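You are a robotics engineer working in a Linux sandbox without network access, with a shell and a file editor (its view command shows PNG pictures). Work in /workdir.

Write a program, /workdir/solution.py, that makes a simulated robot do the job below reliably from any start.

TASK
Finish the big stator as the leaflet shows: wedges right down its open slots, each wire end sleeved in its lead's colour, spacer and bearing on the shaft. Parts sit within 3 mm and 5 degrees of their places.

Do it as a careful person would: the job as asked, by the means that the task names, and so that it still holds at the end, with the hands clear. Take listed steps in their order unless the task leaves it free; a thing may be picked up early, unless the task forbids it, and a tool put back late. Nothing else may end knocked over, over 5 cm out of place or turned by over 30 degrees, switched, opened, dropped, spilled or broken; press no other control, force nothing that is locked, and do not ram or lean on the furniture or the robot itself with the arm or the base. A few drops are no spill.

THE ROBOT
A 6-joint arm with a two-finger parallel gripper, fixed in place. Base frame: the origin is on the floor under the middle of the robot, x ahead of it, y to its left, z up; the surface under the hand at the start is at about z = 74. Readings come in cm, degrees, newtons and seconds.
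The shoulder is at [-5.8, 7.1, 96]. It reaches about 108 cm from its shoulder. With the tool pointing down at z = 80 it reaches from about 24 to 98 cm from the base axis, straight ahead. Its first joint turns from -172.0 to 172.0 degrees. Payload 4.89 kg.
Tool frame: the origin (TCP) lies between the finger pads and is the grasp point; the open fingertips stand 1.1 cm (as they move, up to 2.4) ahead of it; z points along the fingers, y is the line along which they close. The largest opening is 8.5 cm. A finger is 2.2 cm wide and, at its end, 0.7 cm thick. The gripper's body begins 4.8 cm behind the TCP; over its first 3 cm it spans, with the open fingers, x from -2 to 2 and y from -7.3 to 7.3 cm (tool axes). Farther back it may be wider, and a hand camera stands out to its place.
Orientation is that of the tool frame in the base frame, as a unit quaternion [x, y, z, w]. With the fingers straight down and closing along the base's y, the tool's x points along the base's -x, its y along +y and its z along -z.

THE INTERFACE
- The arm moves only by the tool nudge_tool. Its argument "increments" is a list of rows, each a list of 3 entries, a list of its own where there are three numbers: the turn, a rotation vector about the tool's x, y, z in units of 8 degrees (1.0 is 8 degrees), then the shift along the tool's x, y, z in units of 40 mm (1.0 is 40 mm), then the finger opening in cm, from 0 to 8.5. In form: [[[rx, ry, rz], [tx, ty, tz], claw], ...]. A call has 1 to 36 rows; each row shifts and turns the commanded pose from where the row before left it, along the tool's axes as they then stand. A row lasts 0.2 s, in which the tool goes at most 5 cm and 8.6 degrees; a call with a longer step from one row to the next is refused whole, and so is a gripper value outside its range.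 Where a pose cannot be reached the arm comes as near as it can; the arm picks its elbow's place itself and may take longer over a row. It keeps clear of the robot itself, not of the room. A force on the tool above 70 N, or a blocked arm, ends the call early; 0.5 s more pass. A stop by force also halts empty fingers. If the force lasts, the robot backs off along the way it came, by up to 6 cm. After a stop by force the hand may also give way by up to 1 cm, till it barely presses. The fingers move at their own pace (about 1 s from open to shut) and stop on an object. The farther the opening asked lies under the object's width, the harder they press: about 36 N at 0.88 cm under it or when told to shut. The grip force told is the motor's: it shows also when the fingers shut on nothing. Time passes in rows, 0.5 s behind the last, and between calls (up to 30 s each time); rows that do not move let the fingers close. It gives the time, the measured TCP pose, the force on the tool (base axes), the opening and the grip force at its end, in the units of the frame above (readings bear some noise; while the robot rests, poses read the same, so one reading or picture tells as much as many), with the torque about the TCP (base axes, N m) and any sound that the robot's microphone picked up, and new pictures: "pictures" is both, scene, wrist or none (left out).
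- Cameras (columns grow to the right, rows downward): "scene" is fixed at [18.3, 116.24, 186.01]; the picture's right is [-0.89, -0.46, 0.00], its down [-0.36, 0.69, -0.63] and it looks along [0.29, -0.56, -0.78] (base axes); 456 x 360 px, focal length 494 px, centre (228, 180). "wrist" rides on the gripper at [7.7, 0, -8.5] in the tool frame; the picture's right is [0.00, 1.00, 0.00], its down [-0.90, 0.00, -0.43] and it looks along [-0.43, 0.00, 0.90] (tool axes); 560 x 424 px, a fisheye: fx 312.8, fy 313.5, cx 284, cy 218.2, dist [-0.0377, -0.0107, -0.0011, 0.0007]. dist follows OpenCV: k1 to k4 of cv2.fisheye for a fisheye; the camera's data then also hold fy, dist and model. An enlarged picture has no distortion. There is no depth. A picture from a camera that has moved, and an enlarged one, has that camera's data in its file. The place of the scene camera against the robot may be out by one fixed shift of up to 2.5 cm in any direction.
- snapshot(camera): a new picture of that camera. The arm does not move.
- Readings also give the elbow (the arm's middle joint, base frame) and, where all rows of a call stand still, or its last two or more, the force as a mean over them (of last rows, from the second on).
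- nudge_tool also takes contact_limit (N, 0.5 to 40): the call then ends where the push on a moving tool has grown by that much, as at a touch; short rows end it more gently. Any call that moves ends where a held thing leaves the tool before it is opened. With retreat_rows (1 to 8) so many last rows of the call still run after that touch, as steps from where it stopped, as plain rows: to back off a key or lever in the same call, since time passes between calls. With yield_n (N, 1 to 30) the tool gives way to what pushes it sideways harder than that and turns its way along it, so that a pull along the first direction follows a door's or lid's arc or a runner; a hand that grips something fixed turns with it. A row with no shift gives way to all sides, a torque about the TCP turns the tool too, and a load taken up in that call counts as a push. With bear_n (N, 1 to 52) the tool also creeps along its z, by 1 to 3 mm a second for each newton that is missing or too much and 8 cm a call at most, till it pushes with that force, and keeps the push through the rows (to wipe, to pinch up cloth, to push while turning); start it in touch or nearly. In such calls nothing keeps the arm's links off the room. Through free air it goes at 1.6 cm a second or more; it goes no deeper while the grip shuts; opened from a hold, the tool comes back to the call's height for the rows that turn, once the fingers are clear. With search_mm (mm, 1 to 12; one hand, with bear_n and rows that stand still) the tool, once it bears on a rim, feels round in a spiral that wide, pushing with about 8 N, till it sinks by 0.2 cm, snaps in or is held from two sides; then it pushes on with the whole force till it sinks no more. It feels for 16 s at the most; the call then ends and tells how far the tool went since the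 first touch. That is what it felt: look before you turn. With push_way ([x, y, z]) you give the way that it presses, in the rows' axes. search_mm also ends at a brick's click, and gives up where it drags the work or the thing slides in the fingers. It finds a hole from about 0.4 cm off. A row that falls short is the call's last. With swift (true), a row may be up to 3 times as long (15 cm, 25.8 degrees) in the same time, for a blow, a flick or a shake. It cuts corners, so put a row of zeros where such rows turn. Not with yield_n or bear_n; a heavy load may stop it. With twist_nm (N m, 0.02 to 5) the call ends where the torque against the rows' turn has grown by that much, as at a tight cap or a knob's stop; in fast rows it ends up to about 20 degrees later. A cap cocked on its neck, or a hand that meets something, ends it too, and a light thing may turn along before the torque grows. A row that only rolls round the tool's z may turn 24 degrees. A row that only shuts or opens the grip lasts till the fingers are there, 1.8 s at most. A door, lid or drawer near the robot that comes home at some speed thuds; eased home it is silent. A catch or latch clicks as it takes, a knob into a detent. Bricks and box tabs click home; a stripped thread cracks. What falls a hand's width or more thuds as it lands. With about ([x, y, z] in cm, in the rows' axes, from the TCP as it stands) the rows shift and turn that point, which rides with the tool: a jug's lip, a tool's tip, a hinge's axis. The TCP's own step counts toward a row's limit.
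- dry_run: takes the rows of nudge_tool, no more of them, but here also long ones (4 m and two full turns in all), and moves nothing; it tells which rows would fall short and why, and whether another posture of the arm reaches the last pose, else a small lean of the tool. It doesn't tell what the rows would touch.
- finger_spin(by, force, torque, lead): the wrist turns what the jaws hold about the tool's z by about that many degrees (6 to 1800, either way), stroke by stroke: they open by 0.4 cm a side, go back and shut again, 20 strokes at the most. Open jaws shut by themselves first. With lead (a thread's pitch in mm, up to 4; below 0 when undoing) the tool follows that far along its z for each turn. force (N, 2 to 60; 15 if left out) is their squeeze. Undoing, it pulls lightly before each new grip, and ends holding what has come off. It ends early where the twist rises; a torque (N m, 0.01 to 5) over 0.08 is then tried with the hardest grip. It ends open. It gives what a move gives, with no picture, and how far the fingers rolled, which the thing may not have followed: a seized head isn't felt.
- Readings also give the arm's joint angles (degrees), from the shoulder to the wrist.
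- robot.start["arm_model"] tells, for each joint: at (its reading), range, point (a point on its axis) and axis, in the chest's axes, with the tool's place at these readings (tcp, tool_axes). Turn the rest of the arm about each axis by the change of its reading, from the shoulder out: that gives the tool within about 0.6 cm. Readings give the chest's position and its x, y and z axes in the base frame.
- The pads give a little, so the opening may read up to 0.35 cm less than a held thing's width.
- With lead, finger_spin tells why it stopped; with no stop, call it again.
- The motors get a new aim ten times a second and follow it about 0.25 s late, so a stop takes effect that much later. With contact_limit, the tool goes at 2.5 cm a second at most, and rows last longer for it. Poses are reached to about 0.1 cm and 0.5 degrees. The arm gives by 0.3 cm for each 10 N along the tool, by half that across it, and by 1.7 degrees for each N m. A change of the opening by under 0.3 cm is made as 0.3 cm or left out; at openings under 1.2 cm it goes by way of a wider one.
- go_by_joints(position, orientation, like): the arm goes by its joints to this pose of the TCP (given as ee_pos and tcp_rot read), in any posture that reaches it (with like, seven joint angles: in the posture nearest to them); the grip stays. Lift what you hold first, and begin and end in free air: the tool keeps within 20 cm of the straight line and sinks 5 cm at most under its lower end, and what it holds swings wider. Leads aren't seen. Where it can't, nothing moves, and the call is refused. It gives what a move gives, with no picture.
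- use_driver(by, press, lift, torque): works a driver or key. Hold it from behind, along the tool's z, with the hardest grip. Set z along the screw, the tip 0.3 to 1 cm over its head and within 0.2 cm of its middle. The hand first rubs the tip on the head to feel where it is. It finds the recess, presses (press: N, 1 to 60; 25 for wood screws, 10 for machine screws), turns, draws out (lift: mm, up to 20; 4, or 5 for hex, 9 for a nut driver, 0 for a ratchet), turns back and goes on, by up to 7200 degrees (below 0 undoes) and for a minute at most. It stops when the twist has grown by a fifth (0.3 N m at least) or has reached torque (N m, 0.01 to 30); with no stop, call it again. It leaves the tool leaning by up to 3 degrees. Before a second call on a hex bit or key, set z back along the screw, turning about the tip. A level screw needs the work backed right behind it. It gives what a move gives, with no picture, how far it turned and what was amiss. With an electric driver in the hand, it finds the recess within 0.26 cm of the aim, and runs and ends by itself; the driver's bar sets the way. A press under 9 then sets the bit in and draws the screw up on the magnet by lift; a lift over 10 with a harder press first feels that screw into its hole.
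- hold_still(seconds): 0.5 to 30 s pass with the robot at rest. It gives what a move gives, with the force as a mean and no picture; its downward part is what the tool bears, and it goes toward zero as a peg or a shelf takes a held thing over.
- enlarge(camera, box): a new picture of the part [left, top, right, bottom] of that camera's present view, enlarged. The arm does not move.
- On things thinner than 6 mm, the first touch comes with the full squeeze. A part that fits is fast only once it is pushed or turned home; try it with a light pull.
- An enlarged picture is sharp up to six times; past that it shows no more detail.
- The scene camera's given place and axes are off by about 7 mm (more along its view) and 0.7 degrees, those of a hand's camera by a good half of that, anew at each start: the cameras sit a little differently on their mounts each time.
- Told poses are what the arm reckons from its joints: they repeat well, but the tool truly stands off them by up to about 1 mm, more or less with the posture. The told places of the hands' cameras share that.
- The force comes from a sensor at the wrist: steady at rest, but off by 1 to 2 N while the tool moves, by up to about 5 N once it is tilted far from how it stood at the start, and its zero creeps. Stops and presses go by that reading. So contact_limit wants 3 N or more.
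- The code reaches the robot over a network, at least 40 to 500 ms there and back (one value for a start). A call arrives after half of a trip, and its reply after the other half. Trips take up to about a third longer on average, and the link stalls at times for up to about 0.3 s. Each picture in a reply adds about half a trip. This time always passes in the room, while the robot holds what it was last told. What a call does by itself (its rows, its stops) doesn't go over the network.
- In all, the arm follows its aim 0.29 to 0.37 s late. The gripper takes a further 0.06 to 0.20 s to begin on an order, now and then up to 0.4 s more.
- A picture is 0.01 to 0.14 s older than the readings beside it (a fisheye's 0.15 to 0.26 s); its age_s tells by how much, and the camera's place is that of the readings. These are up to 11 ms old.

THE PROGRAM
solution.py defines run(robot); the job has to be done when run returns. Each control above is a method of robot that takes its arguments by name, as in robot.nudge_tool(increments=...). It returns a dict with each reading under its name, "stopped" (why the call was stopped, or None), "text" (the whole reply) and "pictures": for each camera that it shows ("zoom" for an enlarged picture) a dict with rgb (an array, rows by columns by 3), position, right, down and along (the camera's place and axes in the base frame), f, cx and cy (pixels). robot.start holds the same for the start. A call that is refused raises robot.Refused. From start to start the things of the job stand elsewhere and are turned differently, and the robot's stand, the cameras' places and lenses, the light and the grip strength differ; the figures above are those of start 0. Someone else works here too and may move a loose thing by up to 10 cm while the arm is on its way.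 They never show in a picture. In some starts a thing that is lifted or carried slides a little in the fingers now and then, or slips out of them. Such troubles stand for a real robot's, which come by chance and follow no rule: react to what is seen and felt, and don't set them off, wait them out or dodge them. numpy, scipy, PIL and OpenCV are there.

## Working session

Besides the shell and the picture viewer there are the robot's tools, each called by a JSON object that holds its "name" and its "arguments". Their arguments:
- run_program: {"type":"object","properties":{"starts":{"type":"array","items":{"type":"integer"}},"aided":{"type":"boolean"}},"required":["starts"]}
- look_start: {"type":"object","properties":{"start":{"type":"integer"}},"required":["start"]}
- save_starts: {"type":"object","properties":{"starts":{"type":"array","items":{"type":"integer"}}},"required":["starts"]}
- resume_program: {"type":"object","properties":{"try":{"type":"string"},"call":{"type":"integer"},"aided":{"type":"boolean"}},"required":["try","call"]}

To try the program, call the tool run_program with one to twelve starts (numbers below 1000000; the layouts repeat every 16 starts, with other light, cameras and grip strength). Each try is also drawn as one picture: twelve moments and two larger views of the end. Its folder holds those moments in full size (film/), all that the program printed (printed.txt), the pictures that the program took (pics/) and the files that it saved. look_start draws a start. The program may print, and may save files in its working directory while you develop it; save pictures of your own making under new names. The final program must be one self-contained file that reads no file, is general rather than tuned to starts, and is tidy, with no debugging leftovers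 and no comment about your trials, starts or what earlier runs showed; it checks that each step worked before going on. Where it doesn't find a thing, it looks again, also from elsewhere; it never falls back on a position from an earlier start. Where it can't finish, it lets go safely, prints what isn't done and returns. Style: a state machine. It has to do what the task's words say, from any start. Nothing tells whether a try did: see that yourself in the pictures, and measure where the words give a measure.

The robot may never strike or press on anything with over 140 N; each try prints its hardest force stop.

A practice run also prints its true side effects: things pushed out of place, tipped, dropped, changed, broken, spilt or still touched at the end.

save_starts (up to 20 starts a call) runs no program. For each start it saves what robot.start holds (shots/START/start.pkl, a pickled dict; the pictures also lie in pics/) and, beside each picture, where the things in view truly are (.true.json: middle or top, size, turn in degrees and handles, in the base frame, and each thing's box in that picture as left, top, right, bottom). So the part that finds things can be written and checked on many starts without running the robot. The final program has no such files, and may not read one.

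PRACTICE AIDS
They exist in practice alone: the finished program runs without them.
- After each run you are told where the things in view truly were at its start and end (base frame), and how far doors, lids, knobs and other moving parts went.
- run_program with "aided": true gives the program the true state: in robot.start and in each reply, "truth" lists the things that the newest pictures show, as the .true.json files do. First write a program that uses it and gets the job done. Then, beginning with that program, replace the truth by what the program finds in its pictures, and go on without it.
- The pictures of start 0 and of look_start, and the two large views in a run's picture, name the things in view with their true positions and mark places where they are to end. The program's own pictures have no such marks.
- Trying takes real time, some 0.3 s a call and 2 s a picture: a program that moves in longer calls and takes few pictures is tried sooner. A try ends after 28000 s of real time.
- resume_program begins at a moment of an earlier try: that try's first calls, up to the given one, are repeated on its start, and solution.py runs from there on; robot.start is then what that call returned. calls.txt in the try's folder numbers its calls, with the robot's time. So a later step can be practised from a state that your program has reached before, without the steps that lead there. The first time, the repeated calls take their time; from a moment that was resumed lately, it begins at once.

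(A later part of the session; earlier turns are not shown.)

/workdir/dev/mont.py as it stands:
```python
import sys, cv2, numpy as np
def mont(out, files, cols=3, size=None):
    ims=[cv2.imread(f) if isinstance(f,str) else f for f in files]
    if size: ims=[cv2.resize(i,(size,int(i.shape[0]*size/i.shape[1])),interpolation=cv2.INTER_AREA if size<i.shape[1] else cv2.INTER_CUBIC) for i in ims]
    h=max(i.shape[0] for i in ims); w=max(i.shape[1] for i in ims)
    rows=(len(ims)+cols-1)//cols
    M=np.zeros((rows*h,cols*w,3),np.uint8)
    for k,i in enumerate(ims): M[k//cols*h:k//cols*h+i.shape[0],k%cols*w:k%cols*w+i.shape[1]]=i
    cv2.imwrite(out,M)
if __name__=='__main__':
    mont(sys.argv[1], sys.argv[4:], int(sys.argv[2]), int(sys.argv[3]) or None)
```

{"name": "run_program", "arguments": {"starts": [0,1,2,3,4,5,6,7]}}

```text
start 0: the program ran to its end; ended at 29 s after 17 calls; force stops 0; side effects: none; picture: runs/008_start0/film.png
truly, at the start (base frame, cm): red sleeve middle [60.9, 31.6, 77.3], turned -90.0 degrees; yellow sleeve middle [60.9, 35.4, 77.3], turned -90.0 degrees; brass spacer middle [77.8, 39.5, 74.5], turned 85.0 degrees; sealed bearing middle [69.8, 28.7, 74.6], turned 85.0 degrees
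truly, at the end (base frame, cm): slot wedge middle [58.5, 62.0, 76.2], turned -93.0 degrees; slot wedge middle [54.1, 73.1, 76.2], turned -93.0 degrees; slot wedge middle [53.9, 69.5, 76.2], turned -93.0 degrees; slot wedge middle [53.7, 65.9, 76.2], turned -93.0 degrees; slot wedge middle [53.5, 62.3, 76.2], turned -93.0 degrees; slot wedge middle [59.1, 72.8, 76.2], turned -93.0 degrees; slot wedge middle [58.9, 69.2, 76.2], turned -93.0 degrees; slot wedge middle [58.7, 65.6, 76.2], turned -93.0 degrees; red sleeve middle [60.9, 31.6, 77.3], turned -90.0 degrees; blue sleeve middle [61.0, 24.0, 77.3], turned -90.0 degrees; yellow sleeve middle [60.9, 35.4, 77.3], turned -90.0 degrees; black sleeve middle [61.0, 27.8, 77.3], turned -90.0 degrees; brass spacer middle [77.8, 39.5, 74.5], turned 85.0 degrees; sealed bearing middle [69.8, 28.7, 74.6], turned 85.0 degrees; big unfinished stator middle [64.5, 46.5, 82.1], turned -90.0 degrees; sleeve peg block middle [61.0, 29.7, 75.5], turned -90.0 degrees

start 1: the program ran to its end; ended at 25 s after 17 calls; force stops 0; side effects: none; picture: runs/008_start1/film.png
truly, at the start (base frame, cm): slot wedge middle [77.1, 40.3, 76.2], turned -100.0 degrees; slot wedge middle [74.0, 51.8, 76.2], turned -100.0 degrees; slot wedge middle [73.4, 48.2, 76.2], turned -100.0 degrees; slot wedge middle [72.8, 44.7, 76.2], turned -100.0 degrees; slot wedge middle [72.2, 41.1, 76.2], turned -100.0 degrees; slot wedge middle [78.9, 50.9, 76.2], turned -100.0 degrees; slot wedge middle [78.3, 47.4, 76.2], turned -100.0 degrees; slot wedge middle [77.7, 43.8, 76.2], turned -100.0 degrees; red sleeve middle [66.9, 3.4, 77.3], turned -96.0 degrees; blue sleeve middle [66.1, -4.2, 77.3], turned -96.0 degrees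; yellow sleeve middle [67.3, 7.2, 77.3], turned -96.0 degrees; black sleeve middle [66.5, -0.4, 77.3], turned -96.0 degrees; brass spacer middle [84.3, 16.0, 74.5], turned 133.0 degrees; sealed bearing middle [77.3, 2.2, 74.6], turned -106.0 degrees; sleeve peg block middle [66.7, 1.5, 75.5], turned -96.0 degrees; big unfinished stator middle [74.5, 26.5, 82.1], turned -90.0 degrees
truly, at the end (base frame, cm): slot wedge middle [77.1, 40.3, 76.2], turned -100.0 degrees; slot wedge middle [74.0, 51.8, 76.2], turned -100.0 degrees; slot wedge middle [73.4, 48.2, 76.2], turned -100.0 degrees; slot wedge middle [72.8, 44.7, 76.2], turned -100.0 degrees; slot wedge middle [72.2, 41.1, 76.2], turned -100.0 degrees; slot wedge middle [78.9, 50.9, 76.2], turned -100.0 degrees; slot wedge middle [78.3, 47.4, 76.2], turned -100.0 degrees; slot wedge middle [77.7, 43.8, 76.2], turned -100.0 degrees; red sleeve middle [66.9, 3.4, 77.3], turned -96.0 degrees; blue sleeve middle [66.1, -4.2, 77.3], turned -96.0 degrees; yellow sleeve middle [67.3, 7.2, 77.3], turned -96.0 degrees; black sleeve middle [66.5, -0.4, 77.3], turned -96.0 degrees; brass spacer middle [84.3, 16.0, 74.5], turned 133.0 degrees; sealed bearing middle [77.3, 2.2, 74.6], turned -106.0 degrees; big unfinished stator middle [74.5, 26.5, 82.1], turned -90.0 degrees; slotted wedge block middle [75.6, 46.0, 74.8], turned -100.0 degrees

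start 2: the program ran to its end; ended at 23 s after 17 calls; force stops 0; side effects: none; picture: runs/008_start2/film.png
truly, at the start (base frame, cm): slot wedge middle [76.3, 52.7, 76.2], turned -70.0 degrees; slot wedge middle [67.8, 61.1, 76.2], turned -70.0 degrees; slot wedge middle [69.1, 57.7, 76.2], turned -70.0 degrees; slot wedge middle [70.3, 54.3, 76.2], turned -70.0 degrees; slot wedge middle [71.6, 51.0, 76.2], turned -70.0 degrees; slot wedge middle [72.5, 62.8, 76.2], turned -70.0 degrees; slot wedge middle [73.8, 59.4, 76.2], turned -70.0 degrees; slot wedge middle [75.0, 56.1, 76.2], turned -70.0 degrees; red sleeve middle [55.3, 13.7, 77.3], turned -125.0 degrees; blue sleeve middle [51.0, 7.4, 77.3], turned -125.0 degrees; yellow sleeve middle [57.4, 16.8, 77.3], turned -125.0 degrees; black sleeve middle [53.1, 10.6, 77.3], turned -125.0 degrees; brass spacer middle [78.3, 11.3, 74.5], turned 62.0 degrees; sealed bearing middle [67.8, 2.0, 74.6], turned 14.0 degrees; sleeve peg block middle [54.2, 12.1, 75.5], turned -125.0 degrees; big unfinished stator middle [69.5, 31.5, 82.1], turned -90.0 degrees
truly, at the end (base frame, cm): slot wedge middle [76.3, 52.7, 76.2], turned -70.0 degrees; slot wedge middle [67.8, 61.1, 76.2], turned -70.0 degrees; slot wedge middle [69.1, 57.7, 76.2], turned -70.0 degrees; slot wedge middle [70.3, 54.3, 76.2], turned -70.0 degrees; slot wedge middle [71.6, 51.0, 76.2], turned -70.0 degrees; slot wedge middle [72.5, 62.8, 76.2], turned -70.0 degrees; slot wedge middle [73.8, 59.4, 76.2], turned -70.0 degrees; slot wedge middle [75.0, 56.1, 76.2], turned -70.0 degrees; red sleeve middle [55.3, 13.7, 77.3], turned -125.0 degrees; blue sleeve middle [51.0, 7.4, 77.3], turned -125.0 degrees;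 yellow sleeve middle [57.4, 16.8, 77.3], turned -125.0 degrees; black sleeve middle [53.1, 10.6, 77.3], turned -125.0 degrees; brass spacer middle [78.3, 11.3, 74.5], turned 62.0 degrees; sealed bearing middle [67.8, 2.0, 74.6], turned 14.0 degrees; big unfinished stator middle [69.5, 31.5, 82.1], turned -90.0 degrees; sleeve peg block middle [54.2, 12.1, 75.5], turned -125.0 degrees

start 3: the program ran to its end; ended at 24 s after 17 calls; force stops 0; side effects: none; picture: runs/008_start3/film.png
truly, at the start (base frame, cm): red sleeve middle [49.9, 13.8, 77.3], turned -114.0 degrees; blue sleeve middle [46.8, 6.8, 77.3], turned -114.0 degrees; yellow sleeve middle [51.4, 17.2, 77.3], turned -114.0 degrees; black sleeve middle [48.3, 10.3, 77.3], turned -114.0 degrees; brass spacer middle [72.8, 4.7, 74.5], turned -86.0 degrees; sealed bearing middle [68.5, 14.8, 74.6], turned -49.0 degrees; big unfinished stator middle [64.5, 31.5, 82.1], turned -90.0 degrees; sleeve peg block middle [49.1, 12.0, 75.5], turned -114.0 degrees
truly, at the end (base frame, cm): slot wedge middle [58.6, 51.2, 76.2], turned -107.0 degrees; slot wedge middle [57.1, 63.0, 76.2], turned -107.0 degrees; slot wedge middle [56.0, 59.6, 76.2], turned -107.0 degrees; slot wedge middle [54.9, 56.1, 76.2], turned -107.0 degrees; slot wedge middle [53.8, 52.7, 76.2], turned -107.0 degrees; slot wedge middle [61.8, 61.5, 76.2], turned -107.0 degrees; slot wedge middle [60.8, 58.1, 76.2], turned -107.0 degrees; slot wedge middle [59.7, 54.6, 76.2], turned -107.0 degrees; red sleeve middle [49.9, 13.8, 77.3], turned -114.0 degrees; blue sleeve middle [46.8, 6.8, 77.3], turned -114.0 degrees; yellow sleeve middle [51.4, 17.2, 77.3], turned -114.0 degrees; black sleeve middle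 [48.3, 10.3, 77.3], turned -114.0 degrees; brass spacer middle [72.8, 4.7, 74.5], turned -86.0 degrees; sealed bearing middle [68.5, 14.8, 74.6], turned -49.0 degrees; big unfinished stator middle [64.5, 31.5, 82.1], turned -90.0 degrees; sleeve peg block middle [49.1, 12.0, 75.5], turned -114.0 degrees

start 4: the program ran to its end; ended at 25 s after 17 calls; force stops 0; side effects: none; picture: runs/008_start4/film.png
truly, at the start (base frame, cm): slot wedge middle [67.6, 48.3, 76.2], turned -68.0 degrees; slot wedge middle [59.0, 56.5, 76.2], turned -68.0 degrees; slot wedge middle [60.3, 53.1, 76.2], turned -68.0 degrees; slot wedge middle [61.6, 49.8, 76.2], turned -68.0 degrees; slot wedge middle [63.0, 46.4, 76.2], turned -68.0 degrees; slot wedge middle [63.6, 58.3, 76.2], turned -68.0 degrees; slot wedge middle [64.9, 55.0, 76.2], turned -68.0 degrees; slot wedge middle [66.3, 51.6, 76.2], turned -68.0 degrees; red sleeve middle [52.5, 11.3, 77.3], turned -53.0 degrees; yellow sleeve middle [50.3, 14.4, 77.3], turned -53.0 degrees; black sleeve middle [54.8, 8.3, 77.3], turned -53.0 degrees; brass spacer middle [76.1, 5.5, 74.5], turned -130.0 degrees; sealed bearing middle [70.9, -2.8, 74.6], turned 136.0 degrees; sleeve peg block middle [53.7, 9.8, 75.5], turned -53.0 degrees
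truly, at the end (base frame, cm): slot wedge middle [67.6, 48.3, 76.2], turned -68.0 degrees; slot wedge middle [59.0, 56.5, 76.2], turned -68.0 degrees; slot wedge middle [60.3, 53.1, 76.2], turned -68.0 degrees; slot wedge middle [61.6, 49.8, 76.2], turned -68.0 degrees; slot wedge middle [63.0, 46.4, 76.2], turned -68.0 degrees; slot wedge middle [63.6, 58.3, 76.2], turned -68.0 degrees; slot wedge middle [64.9, 55.0, 76.2], turned -68.0 degrees; slot wedge middle [66.3, 51.6, 76.2], turned -68.0 degrees; red sleeve middle [52.5, 11.3, 77.3], turned -53.0 degrees; blue sleeve middle [57.1, 5.3, 77.3], turned -53.0 degrees; yellow sleeve middle [50.3, 14.4, 77.3], turned -53.0 degrees; black sleeve middle [54.8, 8.3, 77.3], turned -53.0 degrees; brass spacer middle [76.1, 5.5, 74.5], turned -130.0 degrees; sealed bearing middle [70.9, -2.8, 74.6], turned 136.0 degrees; big unfinished stator middle [64.5, 31.5, 82.1], turned -90.0 degrees; stator leaflet middle [84.8, 35.1, 87.3], turned -92.0 degrees

start 5: the program ran to its end; ended at 23 s after 17 calls; force stops 0; side effects: none; picture: runs/008_start5/film.png
truly, at the start (base frame, cm): red sleeve middle [62.8, 6.2, 77.3], turned -69.0 degrees; blue sleeve middle [65.5, -0.9, 77.3], turned -69.0 degrees; yellow sleeve middle [61.4, 9.8, 77.3], turned -69.0 degrees; black sleeve middle [64.1, 2.7, 77.3], turned -69.0 degrees; brass spacer middle [74.6, 20.7, 74.5], turned -13.0 degrees; sealed bearing middle [74.1, -1.3, 74.6], turned 70.0 degrees
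truly, at the end (base frame, cm): slot wedge middle [57.9, 51.2, 76.2], turned -96.0 degrees; slot wedge middle [54.1, 62.5, 76.2], turned -96.0 degrees; slot wedge middle [53.7, 58.9, 76.2], turned -96.0 degrees; slot wedge middle [53.3, 55.3, 76.2], turned -96.0 degrees; slot wedge middle [52.9, 51.8, 76.2], turned -96.0 degrees; slot wedge middle [59.1, 61.9, 76.2], turned -96.0 degrees; slot wedge middle [58.7, 58.4, 76.2], turned -96.0 degrees; slot wedge middle [58.3, 54.8, 76.2], turned -96.0 degrees; red sleeve middle [62.8, 6.2, 77.3], turned -69.0 degrees; blue sleeve middle [65.5, -0.9, 77.3], turned -69.0 degrees; yellow sleeve middle [61.4, 9.8, 77.3], turned -69.0 degrees; black sleeve middle [64.1, 2.7, 77.3], turned -69.0 degrees; brass spacer middle [74.6, 20.7, 74.5], turned -13.0 degrees; sealed bearing middle [74.1, -1.3, 74.6], turned 70.0 degrees; big unfinished stator middle [69.5, 31.5, 82.1], turned -90.0 degrees; stator leaflet middle [94.7, 19.1, 87.3], turned -82.0 degrees

start 6: the program ran to its end; ended at 25 s after 17 calls; force stops 0; side effects: none; picture: runs/008_start6/film.png
truly, at the start (base frame, cm): blue sleeve middle [64.8, 18.8, 77.3], turned -100.0 degrees; brass spacer middle [79.8, 34.9, 74.5], turned -22.0 degrees; sealed bearing middle [77.4, 16.2, 74.6], turned -85.0 degrees; slotted wedge block middle [58.9, 66.5, 74.8], turned -82.0 degrees
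truly, at the end (base frame, cm): slot wedge middle [62.2, 61.5, 76.2], turned -82.0 degrees; slot wedge middle [55.7, 71.5, 76.2], turned -82.0 degrees; slot wedge middle [56.2, 67.9, 76.2], turned -82.0 degrees; slot wedge middle [56.7, 64.4, 76.2], turned -82.0 degrees; slot wedge middle [57.2, 60.8, 76.2], turned -82.0 degrees; slot wedge middle [60.6, 72.2, 76.2], turned -82.0 degrees; slot wedge middle [61.1, 68.6, 76.2], turned -82.0 degrees; slot wedge middle [61.6, 65.1, 76.2], turned -82.0 degrees; red sleeve middle [66.1, 26.3, 77.3], turned -100.0 degrees; blue sleeve middle [64.8, 18.8, 77.3], turned -100.0 degrees; yellow sleeve middle [66.8, 30.0, 77.3], turned -100.0 degrees; black sleeve middle [65.5, 22.5, 77.3], turned -100.0 degrees; brass spacer middle [79.8, 34.9, 74.5], turned -22.0 degrees; sealed bearing middle [77.4, 16.2, 74.6], turned -85.0 degrees; big unfinished stator middle [69.5, 46.5, 82.1], turned -90.0 degrees; slotted wedge block middle [58.9, 66.5, 74.8], turned -82.0 degrees

start 7: the program ran to its end; ended at 23 s after 17 calls; force stops 0; side effects: none; picture: runs/008_start7/film.png
truly, at the start (base frame, cm): red sleeve middle [64.1, 22.9, 77.3], turned -106.0 degrees; blue sleeve middle [61.9, 15.6, 77.3], turned -106.0 degrees; yellow sleeve middle [65.1, 26.5, 77.3], turned -106.0 degrees; black sleeve middle [63.0, 19.2, 77.3], turned -106.0 degrees; brass spacer middle [75.2, 25.0, 74.5], turned 30.0 degrees; sealed bearing middle [82.3, 11.3, 74.6], turned -156.0 degrees
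truly, at the end (base frame, cm): slot wedge middle [72.7, 54.5, 76.2], turned -101.0 degrees; slot wedge middle [70.0, 66.1, 76.2], turned -101.0 degrees; slot wedge middle [69.3, 62.6, 76.2], turned -101.0 degrees; slot wedge middle [68.5, 59.1, 76.2], turned -101.0 degrees; slot wedge middle [67.8, 55.5, 76.2], turned -101.0 degrees; slot wedge middle [74.9, 65.1, 76.2], turned -101.0 degrees; slot wedge middle [74.2, 61.6, 76.2], turned -101.0 degrees; slot wedge middle [73.4, 58.1, 76.2], turned -101.0 degrees; red sleeve middle [64.1, 22.9, 77.3], turned -106.0 degrees; blue sleeve middle [61.9, 15.6, 77.3], turned -106.0 degrees; yellow sleeve middle [65.1, 26.5, 77.3], turned -106.0 degrees; black sleeve middle [63.0, 19.2, 77.3], turned -106.0 degrees; brass spacer middle [75.2, 25.0, 74.5], turned 30.0 degrees; sealed bearing middle [82.3, 11.3, 74.6], turned -156.0 degrees; big unfinished stator middle [69.5, 41.5, 82.1], turned -90.0 degrees; slotted wedge block middle [71.4, 60.3, 74.8], turned -101.0 degrees
```

{"name": "run_program", "arguments": {"starts": [8,9,10,11,12,13,14,15]}}

```text
start 8: the program ran to its end; ended at 31 s after 17 calls; force stops 0; side effects: none; picture: runs/009_start8/film.png
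truly, at the start (base frame, cm): slot wedge middle [68.5, 41.0, 76.2], turned -79.0 degrees; slot wedge middle [61.5, 50.6, 76.2], turned -79.0 degrees; slot wedge middle [62.2, 47.1, 76.2], turned -79.0 degrees; slot wedge middle [62.9, 43.5, 76.2], turned -79.0 degrees; slot wedge middle [63.6, 40.0, 76.2], turned -79.0 degrees; slot wedge middle [66.4, 51.6, 76.2], turned -79.0 degrees; slot wedge middle [67.1, 48.0, 76.2], turned -79.0 degrees; slot wedge middle [67.8, 44.5, 76.2], turned -79.0 degrees; red sleeve middle [58.1, 7.4, 77.3], turned -105.0 degrees; yellow sleeve middle [59.1, 11.1, 77.3], turned -105.0 degrees; black sleeve middle [57.1, 3.8, 77.3], turned -105.0 degrees; brass spacer middle [65.7, 14.5, 74.5], turned 178.0 degrees; sealed bearing middle [87.9, -7.6, 74.6], turned 89.0 degrees; sleeve peg block middle [57.6, 5.6, 75.5], turned -105.0 degrees
truly, at the end (base frame, cm): slot wedge middle [68.5, 41.0, 76.2], turned -79.0 degrees; slot wedge middle [61.5, 50.6, 76.2], turned -79.0 degrees; slot wedge middle [62.2, 47.1, 76.2], turned -79.0 degrees; slot wedge middle [62.9, 43.5, 76.2], turned -79.0 degrees; slot wedge middle [63.6, 40.0, 76.2], turned -79.0 degrees; slot wedge middle [66.4, 51.6, 76.2], turned -79.0 degrees; slot wedge middle [67.1, 48.0, 76.2], turned -79.0 degrees; slot wedge middle [67.8, 44.5, 76.2], turned -79.0 degrees; red sleeve middle [58.1, 7.4, 77.3], turned -105.0 degrees; blue sleeve middle [56.2, 0.1, 77.3], turned -105.0 degrees; yellow sleeve middle [59.1, 11.1, 77.3], turned -105.0 degrees; black sleeve middle [57.1, 3.8, 77.3], turned -105.0 degrees; brass spacer middle [65.7, 14.5, 74.5], turned 178.0 degrees; sealed bearing middle [87.9, -7.6, 74.6], turned 89.0 degrees; big unfinished stator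 middle [69.5, 26.5, 82.1], turned -90.0 degrees; slotted wedge block middle [65.0, 45.8, 74.8], turned -79.0 degrees

start 9: the program ran to its end; ended at 25 s after 17 calls; force stops 0; side effects: none; picture: runs/009_start9/film.png
truly, at the start (base frame, cm): slot wedge middle [50.5, 67.7, 76.2], turned -69.0 degrees; slot wedge middle [51.7, 64.3, 76.2], turned -69.0 degrees; slot wedge middle [53.0, 60.9, 76.2], turned -69.0 degrees; slot wedge middle [55.1, 69.4, 76.2], turned -69.0 degrees; slot wedge middle [56.4, 66.1, 76.2], turned -69.0 degrees; red sleeve middle [64.9, 12.3, 77.3], turned -77.0 degrees; yellow sleeve middle [64.1, 16.0, 77.3], turned -77.0 degrees; brass spacer middle [71.6, 23.6, 74.5], turned -176.0 degrees; sealed bearing middle [75.3, 4.8, 74.6], turned -97.0 degrees; big unfinished stator middle [64.5, 36.5, 82.1], turned -90.0 degrees
truly, at the end (base frame, cm): slot wedge middle [59.0, 59.3, 76.2], turned -69.0 degrees; slot wedge middle [50.5, 67.7, 76.2], turned -69.0 degrees; slot wedge middle [51.7, 64.3, 76.2], turned -69.0 degrees; slot wedge middle [53.0, 60.9, 76.2], turned -69.0 degrees; slot wedge middle [54.3, 57.6, 76.2], turned -69.0 degrees; slot wedge middle [55.1, 69.4, 76.2], turned -69.0 degrees; slot wedge middle [56.4, 66.1, 76.2], turned -69.0 degrees; slot wedge middle [57.7, 62.7, 76.2], turned -69.0 degrees; red sleeve middle [64.9, 12.3, 77.3], turned -77.0 degrees; blue sleeve middle [66.7, 4.9, 77.3], turned -77.0 degrees; yellow sleeve middle [64.1, 16.0, 77.3], turned -77.0 degrees; black sleeve middle [65.8, 8.6, 77.3], turned -77.0 degrees; brass spacer middle [71.6, 23.6, 74.5], turned -176.0 degrees; sealed bearing middle [75.3, 4.8, 74.6], turned -97.0 degrees; big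 unfinished stator middle [64.5, 36.5, 82.1], turned -90.0 degrees; stator leaflet middle [85.3, 42.2, 87.3], turned -89.0 degrees

start 10: the program ran to its end; ended at 27 s after 17 calls; force stops 0; side effects: none; picture: runs/009_start10/film.png
truly, at the start (base frame, cm): slot wedge middle [51.0, 56.9, 76.2], turned -13.0 degrees; slot wedge middle [39.4, 54.5, 76.2], turned -13.0 degrees; slot wedge middle [42.9, 53.7, 76.2], turned -13.0 degrees; slot wedge middle [46.4, 52.9, 76.2], turned -13.0 degrees; slot wedge middle [49.9, 52.1, 76.2], turned -13.0 degrees; slot wedge middle [40.5, 59.4, 76.2], turned -13.0 degrees; slot wedge middle [44.0, 58.6, 76.2], turned -13.0 degrees; slot wedge middle [47.5, 57.8, 76.2], turned -13.0 degrees; yellow sleeve middle [67.7, 21.2, 77.3], turned -59.0 degrees; brass spacer middle [72.8, 31.5, 74.5], turned -146.0 degrees; sealed bearing middle [89.1, 38.6, 74.6], turned -87.0 degrees; big unfinished stator middle [62.2, 43.1, 82.1], turned -45.0 degrees; slotted wedge block middle [45.2, 55.7, 74.8], turned -13.0 degrees; sleeve peg block middle [70.7, 16.4, 75.5], turned -59.0 degrees
truly, at the end (base frame, cm): slot wedge middle [51.0, 56.9, 76.2], turned -13.0 degrees; slot wedge middle [39.4, 54.5, 76.2], turned -13.0 degrees; slot wedge middle [42.9, 53.7, 76.2], turned -13.0 degrees; slot wedge middle [46.4, 52.9, 76.2], turned -13.0 degrees; slot wedge middle [49.9, 52.1, 76.2], turned -13.0 degrees; slot wedge middle [40.5, 59.4, 76.2], turned -13.0 degrees; slot wedge middle [44.0, 58.6, 76.2], turned -13.0 degrees; slot wedge middle [47.5, 57.8, 76.2], turned -13.0 degrees; red sleeve middle [69.7, 18.0, 77.3], turned -59.0 degrees; blue sleeve middle [73.6, 11.5, 77.3], turned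 -59.0 degrees; yellow sleeve middle [67.7, 21.2, 77.3], turned -59.0 degrees; black sleeve middle [71.6, 14.7, 77.3], turned -59.0 degrees; brass spacer middle [72.8, 31.5, 74.5], turned -146.0 degrees; sealed bearing middle [89.1, 38.6, 74.6], turned -87.0 degrees; big unfinished stator middle [62.2, 43.1, 82.1], turned -45.0 degrees; stator leaflet middle [71.9, 65.0, 87.3], turned -53.0 degrees

start 11: the program ran to its end; ended at 24 s after 17 calls; force stops 0; side effects: none; picture: runs/009_start11/film.png
truly, at the start (base frame, cm): brass spacer middle [69.0, -34.6, 74.5], turned 104.0 degrees; sealed bearing middle [62.1, -35.0, 74.6], turned 69.0 degrees; sleeve peg block middle [46.1, -34.3, 75.5], turned -90.0 degrees
truly, at the end (base frame, cm): slot wedge middle [67.3, 0.0, 76.2], turned -74.0 degrees; slot wedge middle [59.6, 9.0, 76.2], turned -74.0 degrees; slot wedge middle [60.6, 5.6, 76.2], turned -74.0 degrees; slot wedge middle [61.6, 2.1, 76.2], turned -74.0 degrees; slot wedge middle [62.5, -1.4, 76.2], turned -74.0 degrees; slot wedge middle [64.4, 10.4, 76.2], turned -74.0 degrees; slot wedge middle [65.4, 6.9, 76.2], turned -74.0 degrees; slot wedge middle [66.4, 3.4, 76.2], turned -74.0 degrees; red sleeve middle [46.1, -32.4, 77.3], turned -90.0 degrees; blue sleeve middle [46.1, -40.0, 77.3], turned -90.0 degrees; yellow sleeve middle [46.2, -28.6, 77.3], turned -90.0 degrees; black sleeve middle [46.1, -36.2, 77.3], turned -90.0 degrees; brass spacer middle [69.0, -34.6, 74.5], turned 104.0 degrees; sealed bearing middle [62.1, -35.0, 74.6], turned 69.0 degrees; big unfinished stator middle [64.5, -23.5, 82.1], turned -90.0 degrees; sleeve peg block middle [46.1, -34.3, 75.5], turned -90.0 degrees

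start 12: the program ran to its end; ended at 24 s after 17 calls; force stops 0; side effects: none; picture: runs/009_start12/film.png
truly, at the start (base frame, cm): slot wedge middle [60.4, 56.6, 76.2], turned -107.0 degrees; slot wedge middle [58.8, 68.4, 76.2], turned -107.0 degrees; slot wedge middle [57.8, 64.9, 76.2], turned -107.0 degrees; slot wedge middle [56.7, 61.5, 76.2], turned -107.0 degrees; slot wedge middle [55.6, 58.1, 76.2], turned -107.0 degrees; slot wedge middle [63.6, 66.9, 76.2], turned -107.0 degrees; slot wedge middle [62.5, 63.4, 76.2], turned -107.0 degrees; slot wedge middle [61.5, 60.0, 76.2], turned -107.0 degrees; red sleeve middle [68.1, 20.5, 77.3], turned -84.0 degrees; blue sleeve middle [68.9, 12.9, 77.3], turned -84.0 degrees; yellow sleeve middle [67.7, 24.3, 77.3], turned -84.0 degrees; black sleeve middle [68.5, 16.7, 77.3], turned -84.0 degrees; brass spacer middle [80.6, 30.1, 74.5], turned 166.0 degrees; sealed bearing middle [79.4, 19.4, 74.6], turned 41.0 degrees; sleeve peg block middle [68.3, 18.6, 75.5], turned -84.0 degrees
truly, at the end (base frame, cm): slot wedge middle [60.4, 56.6, 76.2], turned -107.0 degrees; slot wedge middle [58.8, 68.4, 76.2], turned -107.0 degrees; slot wedge middle [57.8, 64.9, 76.2], turned -107.0 degrees; slot wedge middle [56.7, 61.5, 76.2], turned -107.0 degrees; slot wedge middle [55.6, 58.1, 76.2], turned -107.0 degrees; slot wedge middle [63.6, 66.9, 76.2], turned -107.0 degrees; slot wedge middle [62.5, 63.4, 76.2], turned -107.0 degrees; slot wedge middle [61.5, 60.0, 76.2], turned -107.0 degrees; red sleeve middle [68.1, 20.5, 77.3], turned -84.0 degrees; blue sleeve middle [68.9, 12.9, 77.3], turned -84.0 degrees; yellow sleeve middle [67.7, 24.3, 77.3], turned -84.0 degrees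; black sleeve middle [68.5, 16.7, 77.3], turned -84.0 degrees; brass spacer middle [80.6, 30.1, 74.5], turned 166.0 degrees; sealed bearing middle [79.4, 19.4, 74.6], turned 41.0 degrees; big unfinished stator middle [69.5, 36.5, 82.1], turned -90.0 degrees; sleeve peg block middle [68.3, 18.6, 75.5], turned -84.0 degrees

start 13: the program ran to its end; ended at 27 s after 17 calls; force stops 0; side effects: none; picture: runs/009_start13/film.png
truly, at the start (base frame, cm): slot wedge middle [67.4, 66.4, 76.2], turned -56.0 degrees; slot wedge middle [57.2, 72.5, 76.2], turned -56.0 degrees; slot wedge middle [59.2, 69.5, 76.2], turned -56.0 degrees; slot wedge middle [61.2, 66.5, 76.2], turned -56.0 degrees; slot wedge middle [63.3, 63.5, 76.2], turned -56.0 degrees; slot wedge middle [61.3, 75.3, 76.2], turned -56.0 degrees; slot wedge middle [63.4, 72.3, 76.2], turned -56.0 degrees; slot wedge middle [65.4, 69.3, 76.2], turned -56.0 degrees; yellow sleeve middle [62.6, 26.1, 77.3], turned -94.0 degrees; brass spacer middle [68.2, 32.4, 74.5], turned -82.0 degrees; sealed bearing middle [74.8, 23.2, 74.6], turned 21.0 degrees; sleeve peg block middle [62.2, 20.4, 75.5], turned -94.0 degrees
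truly, at the end (base frame, cm): slot wedge middle [67.4, 66.4, 76.2], turned -56.0 degrees; slot wedge middle [57.2, 72.5, 76.2], turned -56.0 degrees; slot wedge middle [59.2, 69.5, 76.2], turned -56.0 degrees; slot wedge middle [61.2, 66.5, 76.2], turned -56.0 degrees; slot wedge middle [63.3, 63.5, 76.2], turned -56.0 degrees; slot wedge middle [61.3, 75.3, 76.2], turned -56.0 degrees; slot wedge middle [63.4, 72.3, 76.2], turned -56.0 degrees; slot wedge middle [65.4, 69.3, 76.2], turned -56.0 degrees; red sleeve middle [62.4, 22.3, 77.3], turned -94.0 degrees; blue sleeve middle [61.9, 14.7, 77.3], turned -94.0 degrees; yellow sleeve middle [62.6, 26.1, 77.3], turned -94.0 degrees; black sleeve middle [62.1, 18.5, 77.3], turned -94.0 degrees; brass spacer middle [68.2, 32.4, 74.5], turned -82.0 degrees; sealed bearing middle [74.8, 23.2, 74.6], turned 21.0 degrees; big unfinished stator middle [64.5, 46.5, 82.1], turned -90.0 degrees; stator leaflet middle [87.4, 52.6, 87.3], turned -80.0 degrees

start 14: the program ran to its end; ended at 24 s after 17 calls; force stops 0; side effects: none; picture: runs/009_start14/film.png
truly, at the start (base frame, cm): slot wedge middle [60.4, 68.6, 76.2], turned -122.0 degrees; slot wedge middle [56.6, 62.5, 76.2], turned -122.0 degrees; slot wedge middle [54.7, 59.4, 76.2], turned -122.0 degrees; red sleeve middle [56.6, 19.6, 77.3], turned -59.0 degrees; blue sleeve middle [60.5, 13.1, 77.3], turned -59.0 degrees; black sleeve middle [58.5, 16.3, 77.3], turned -59.0 degrees; brass spacer middle [72.0, 25.4, 74.5], turned -25.0 degrees; sealed bearing middle [73.8, 12.0, 74.6], turned 102.0 degrees; big unfinished stator middle [64.5, 36.5, 82.1], turned -90.0 degrees; sleeve peg block middle [57.6, 18.0, 75.5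], turned -59.0 degrees
truly, at the end (base frame, cm): slot wedge middle [58.9, 56.8, 76.2], turned -122.0 degrees; slot wedge middle [60.4, 68.6, 76.2], turned -122.0 degrees; slot wedge middle [58.5, 65.5, 76.2], turned -122.0 degrees; slot wedge middle [56.6, 62.5, 76.2], turned -122.0 degrees; slot wedge middle [54.7, 59.4, 76.2], turned -122.0 degrees; slot wedge middle [64.7, 66.0, 76.2], turned -122.0 degrees; slot wedge middle [62.8, 62.9, 76.2], turned -122.0 degrees; slot wedge middle [60.9, 59.8, 76.2], turned -122.0 degrees; red sleeve middle [56.6, 19.6, 77.3], turned -59.0 degrees; blue sleeve middle [60.5, 13.1, 77.3], turned -59.0 degrees; yellow sleeve middle [54.7, 22.9, 77.3], turned -59.0 degrees; black sleeve middle [58.5, 16.3, 77.3], turned -59.0 degrees; brass spacer middle [72.0, 25.4, 74.5], turned -25.0 degrees; sealed bearing middle [73.8, 12.0, 74.6], turned 102.0 degrees; big unfinished stator middle [64.5, 36.5, 82.1], turned -90.0 degrees; sleeve peg block middle [57.6, 18.0, 75.5], turned -59.0 degrees

start 15: the program ran to its end; ended at 26 s after 17 calls; force stops 0; side effects: none; picture: runs/009_start15/film.png
truly, at the start (base frame, cm): brass spacer middle [57.2, 23.2, 74.5], turned 120.0 degrees; sealed bearing middle [80.5, 18.0, 74.6], turned -155.0 degrees; sleeve peg block middle [47.8, 25.2, 75.5], turned -93.0 degrees
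truly, at the end (base frame, cm): slot wedge middle [62.3, 58.4, 76.2], turned -66.0 degrees; slot wedge middle [53.3, 66.2, 76.2], turned -66.0 degrees; slot wedge middle [54.8, 62.9, 76.2], turned -66.0 degrees; slot wedge middle [56.2, 59.6, 76.2], turned -66.0 degrees; slot wedge middle [57.7, 56.4, 76.2], turned -66.0 degrees; slot wedge middle [57.9, 68.3, 76.2], turned -66.0 degrees; slot wedge middle [59.3, 65.0, 76.2], turned -66.0 degrees; slot wedge middle [60.8, 61.7, 76.2], turned -66.0 degrees; red sleeve middle [47.9, 27.1, 77.3], turned -93.0 degrees; blue sleeve middle [47.5, 19.5, 77.3], turned -93.0 degrees; yellow sleeve middle [48.1, 30.9, 77.3], turned -93.0 degrees; black sleeve middle [47.7, 23.3, 77.3], turned -93.0 degrees; brass spacer middle [57.2, 23.2, 74.5], turned 120.0 degrees; sealed bearing middle [80.5, 18.0, 74.6], turned -155.0 degrees; big unfinished stator middle [64.5, 41.5, 82.1], turned -90.0 degrees; sleeve peg block middle [47.8, 25.2, 75.5], turned -93.0 degrees
```

```bash
cd /workdir; mkdir -p data; for s in $(seq 0 15); do ln -sfn $PWD/$(ls -d runs/00[89]_start$s) data/s$s; done; python3 dev/mont.py m.png 4 400 $(for s in $(seq 0 15); do echo data/s$s/v0.png; done); python3 - <<'EOF'
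import sys; sys.path.insert(0,'dev')
import cv2,pickle
from mont import mont
mont('m2.png',[cv2.imread(f'data/s{s}/leaf.png')[0:420] for s in range(16)],4,480)
mont('m3.png',[pickle.load(open(f'data/s{s}/over.pkl','rb'))['r']['rgb'][:,:,::-1] for s in range(16)],4,450)
EOF
```

```text
(no output)
```

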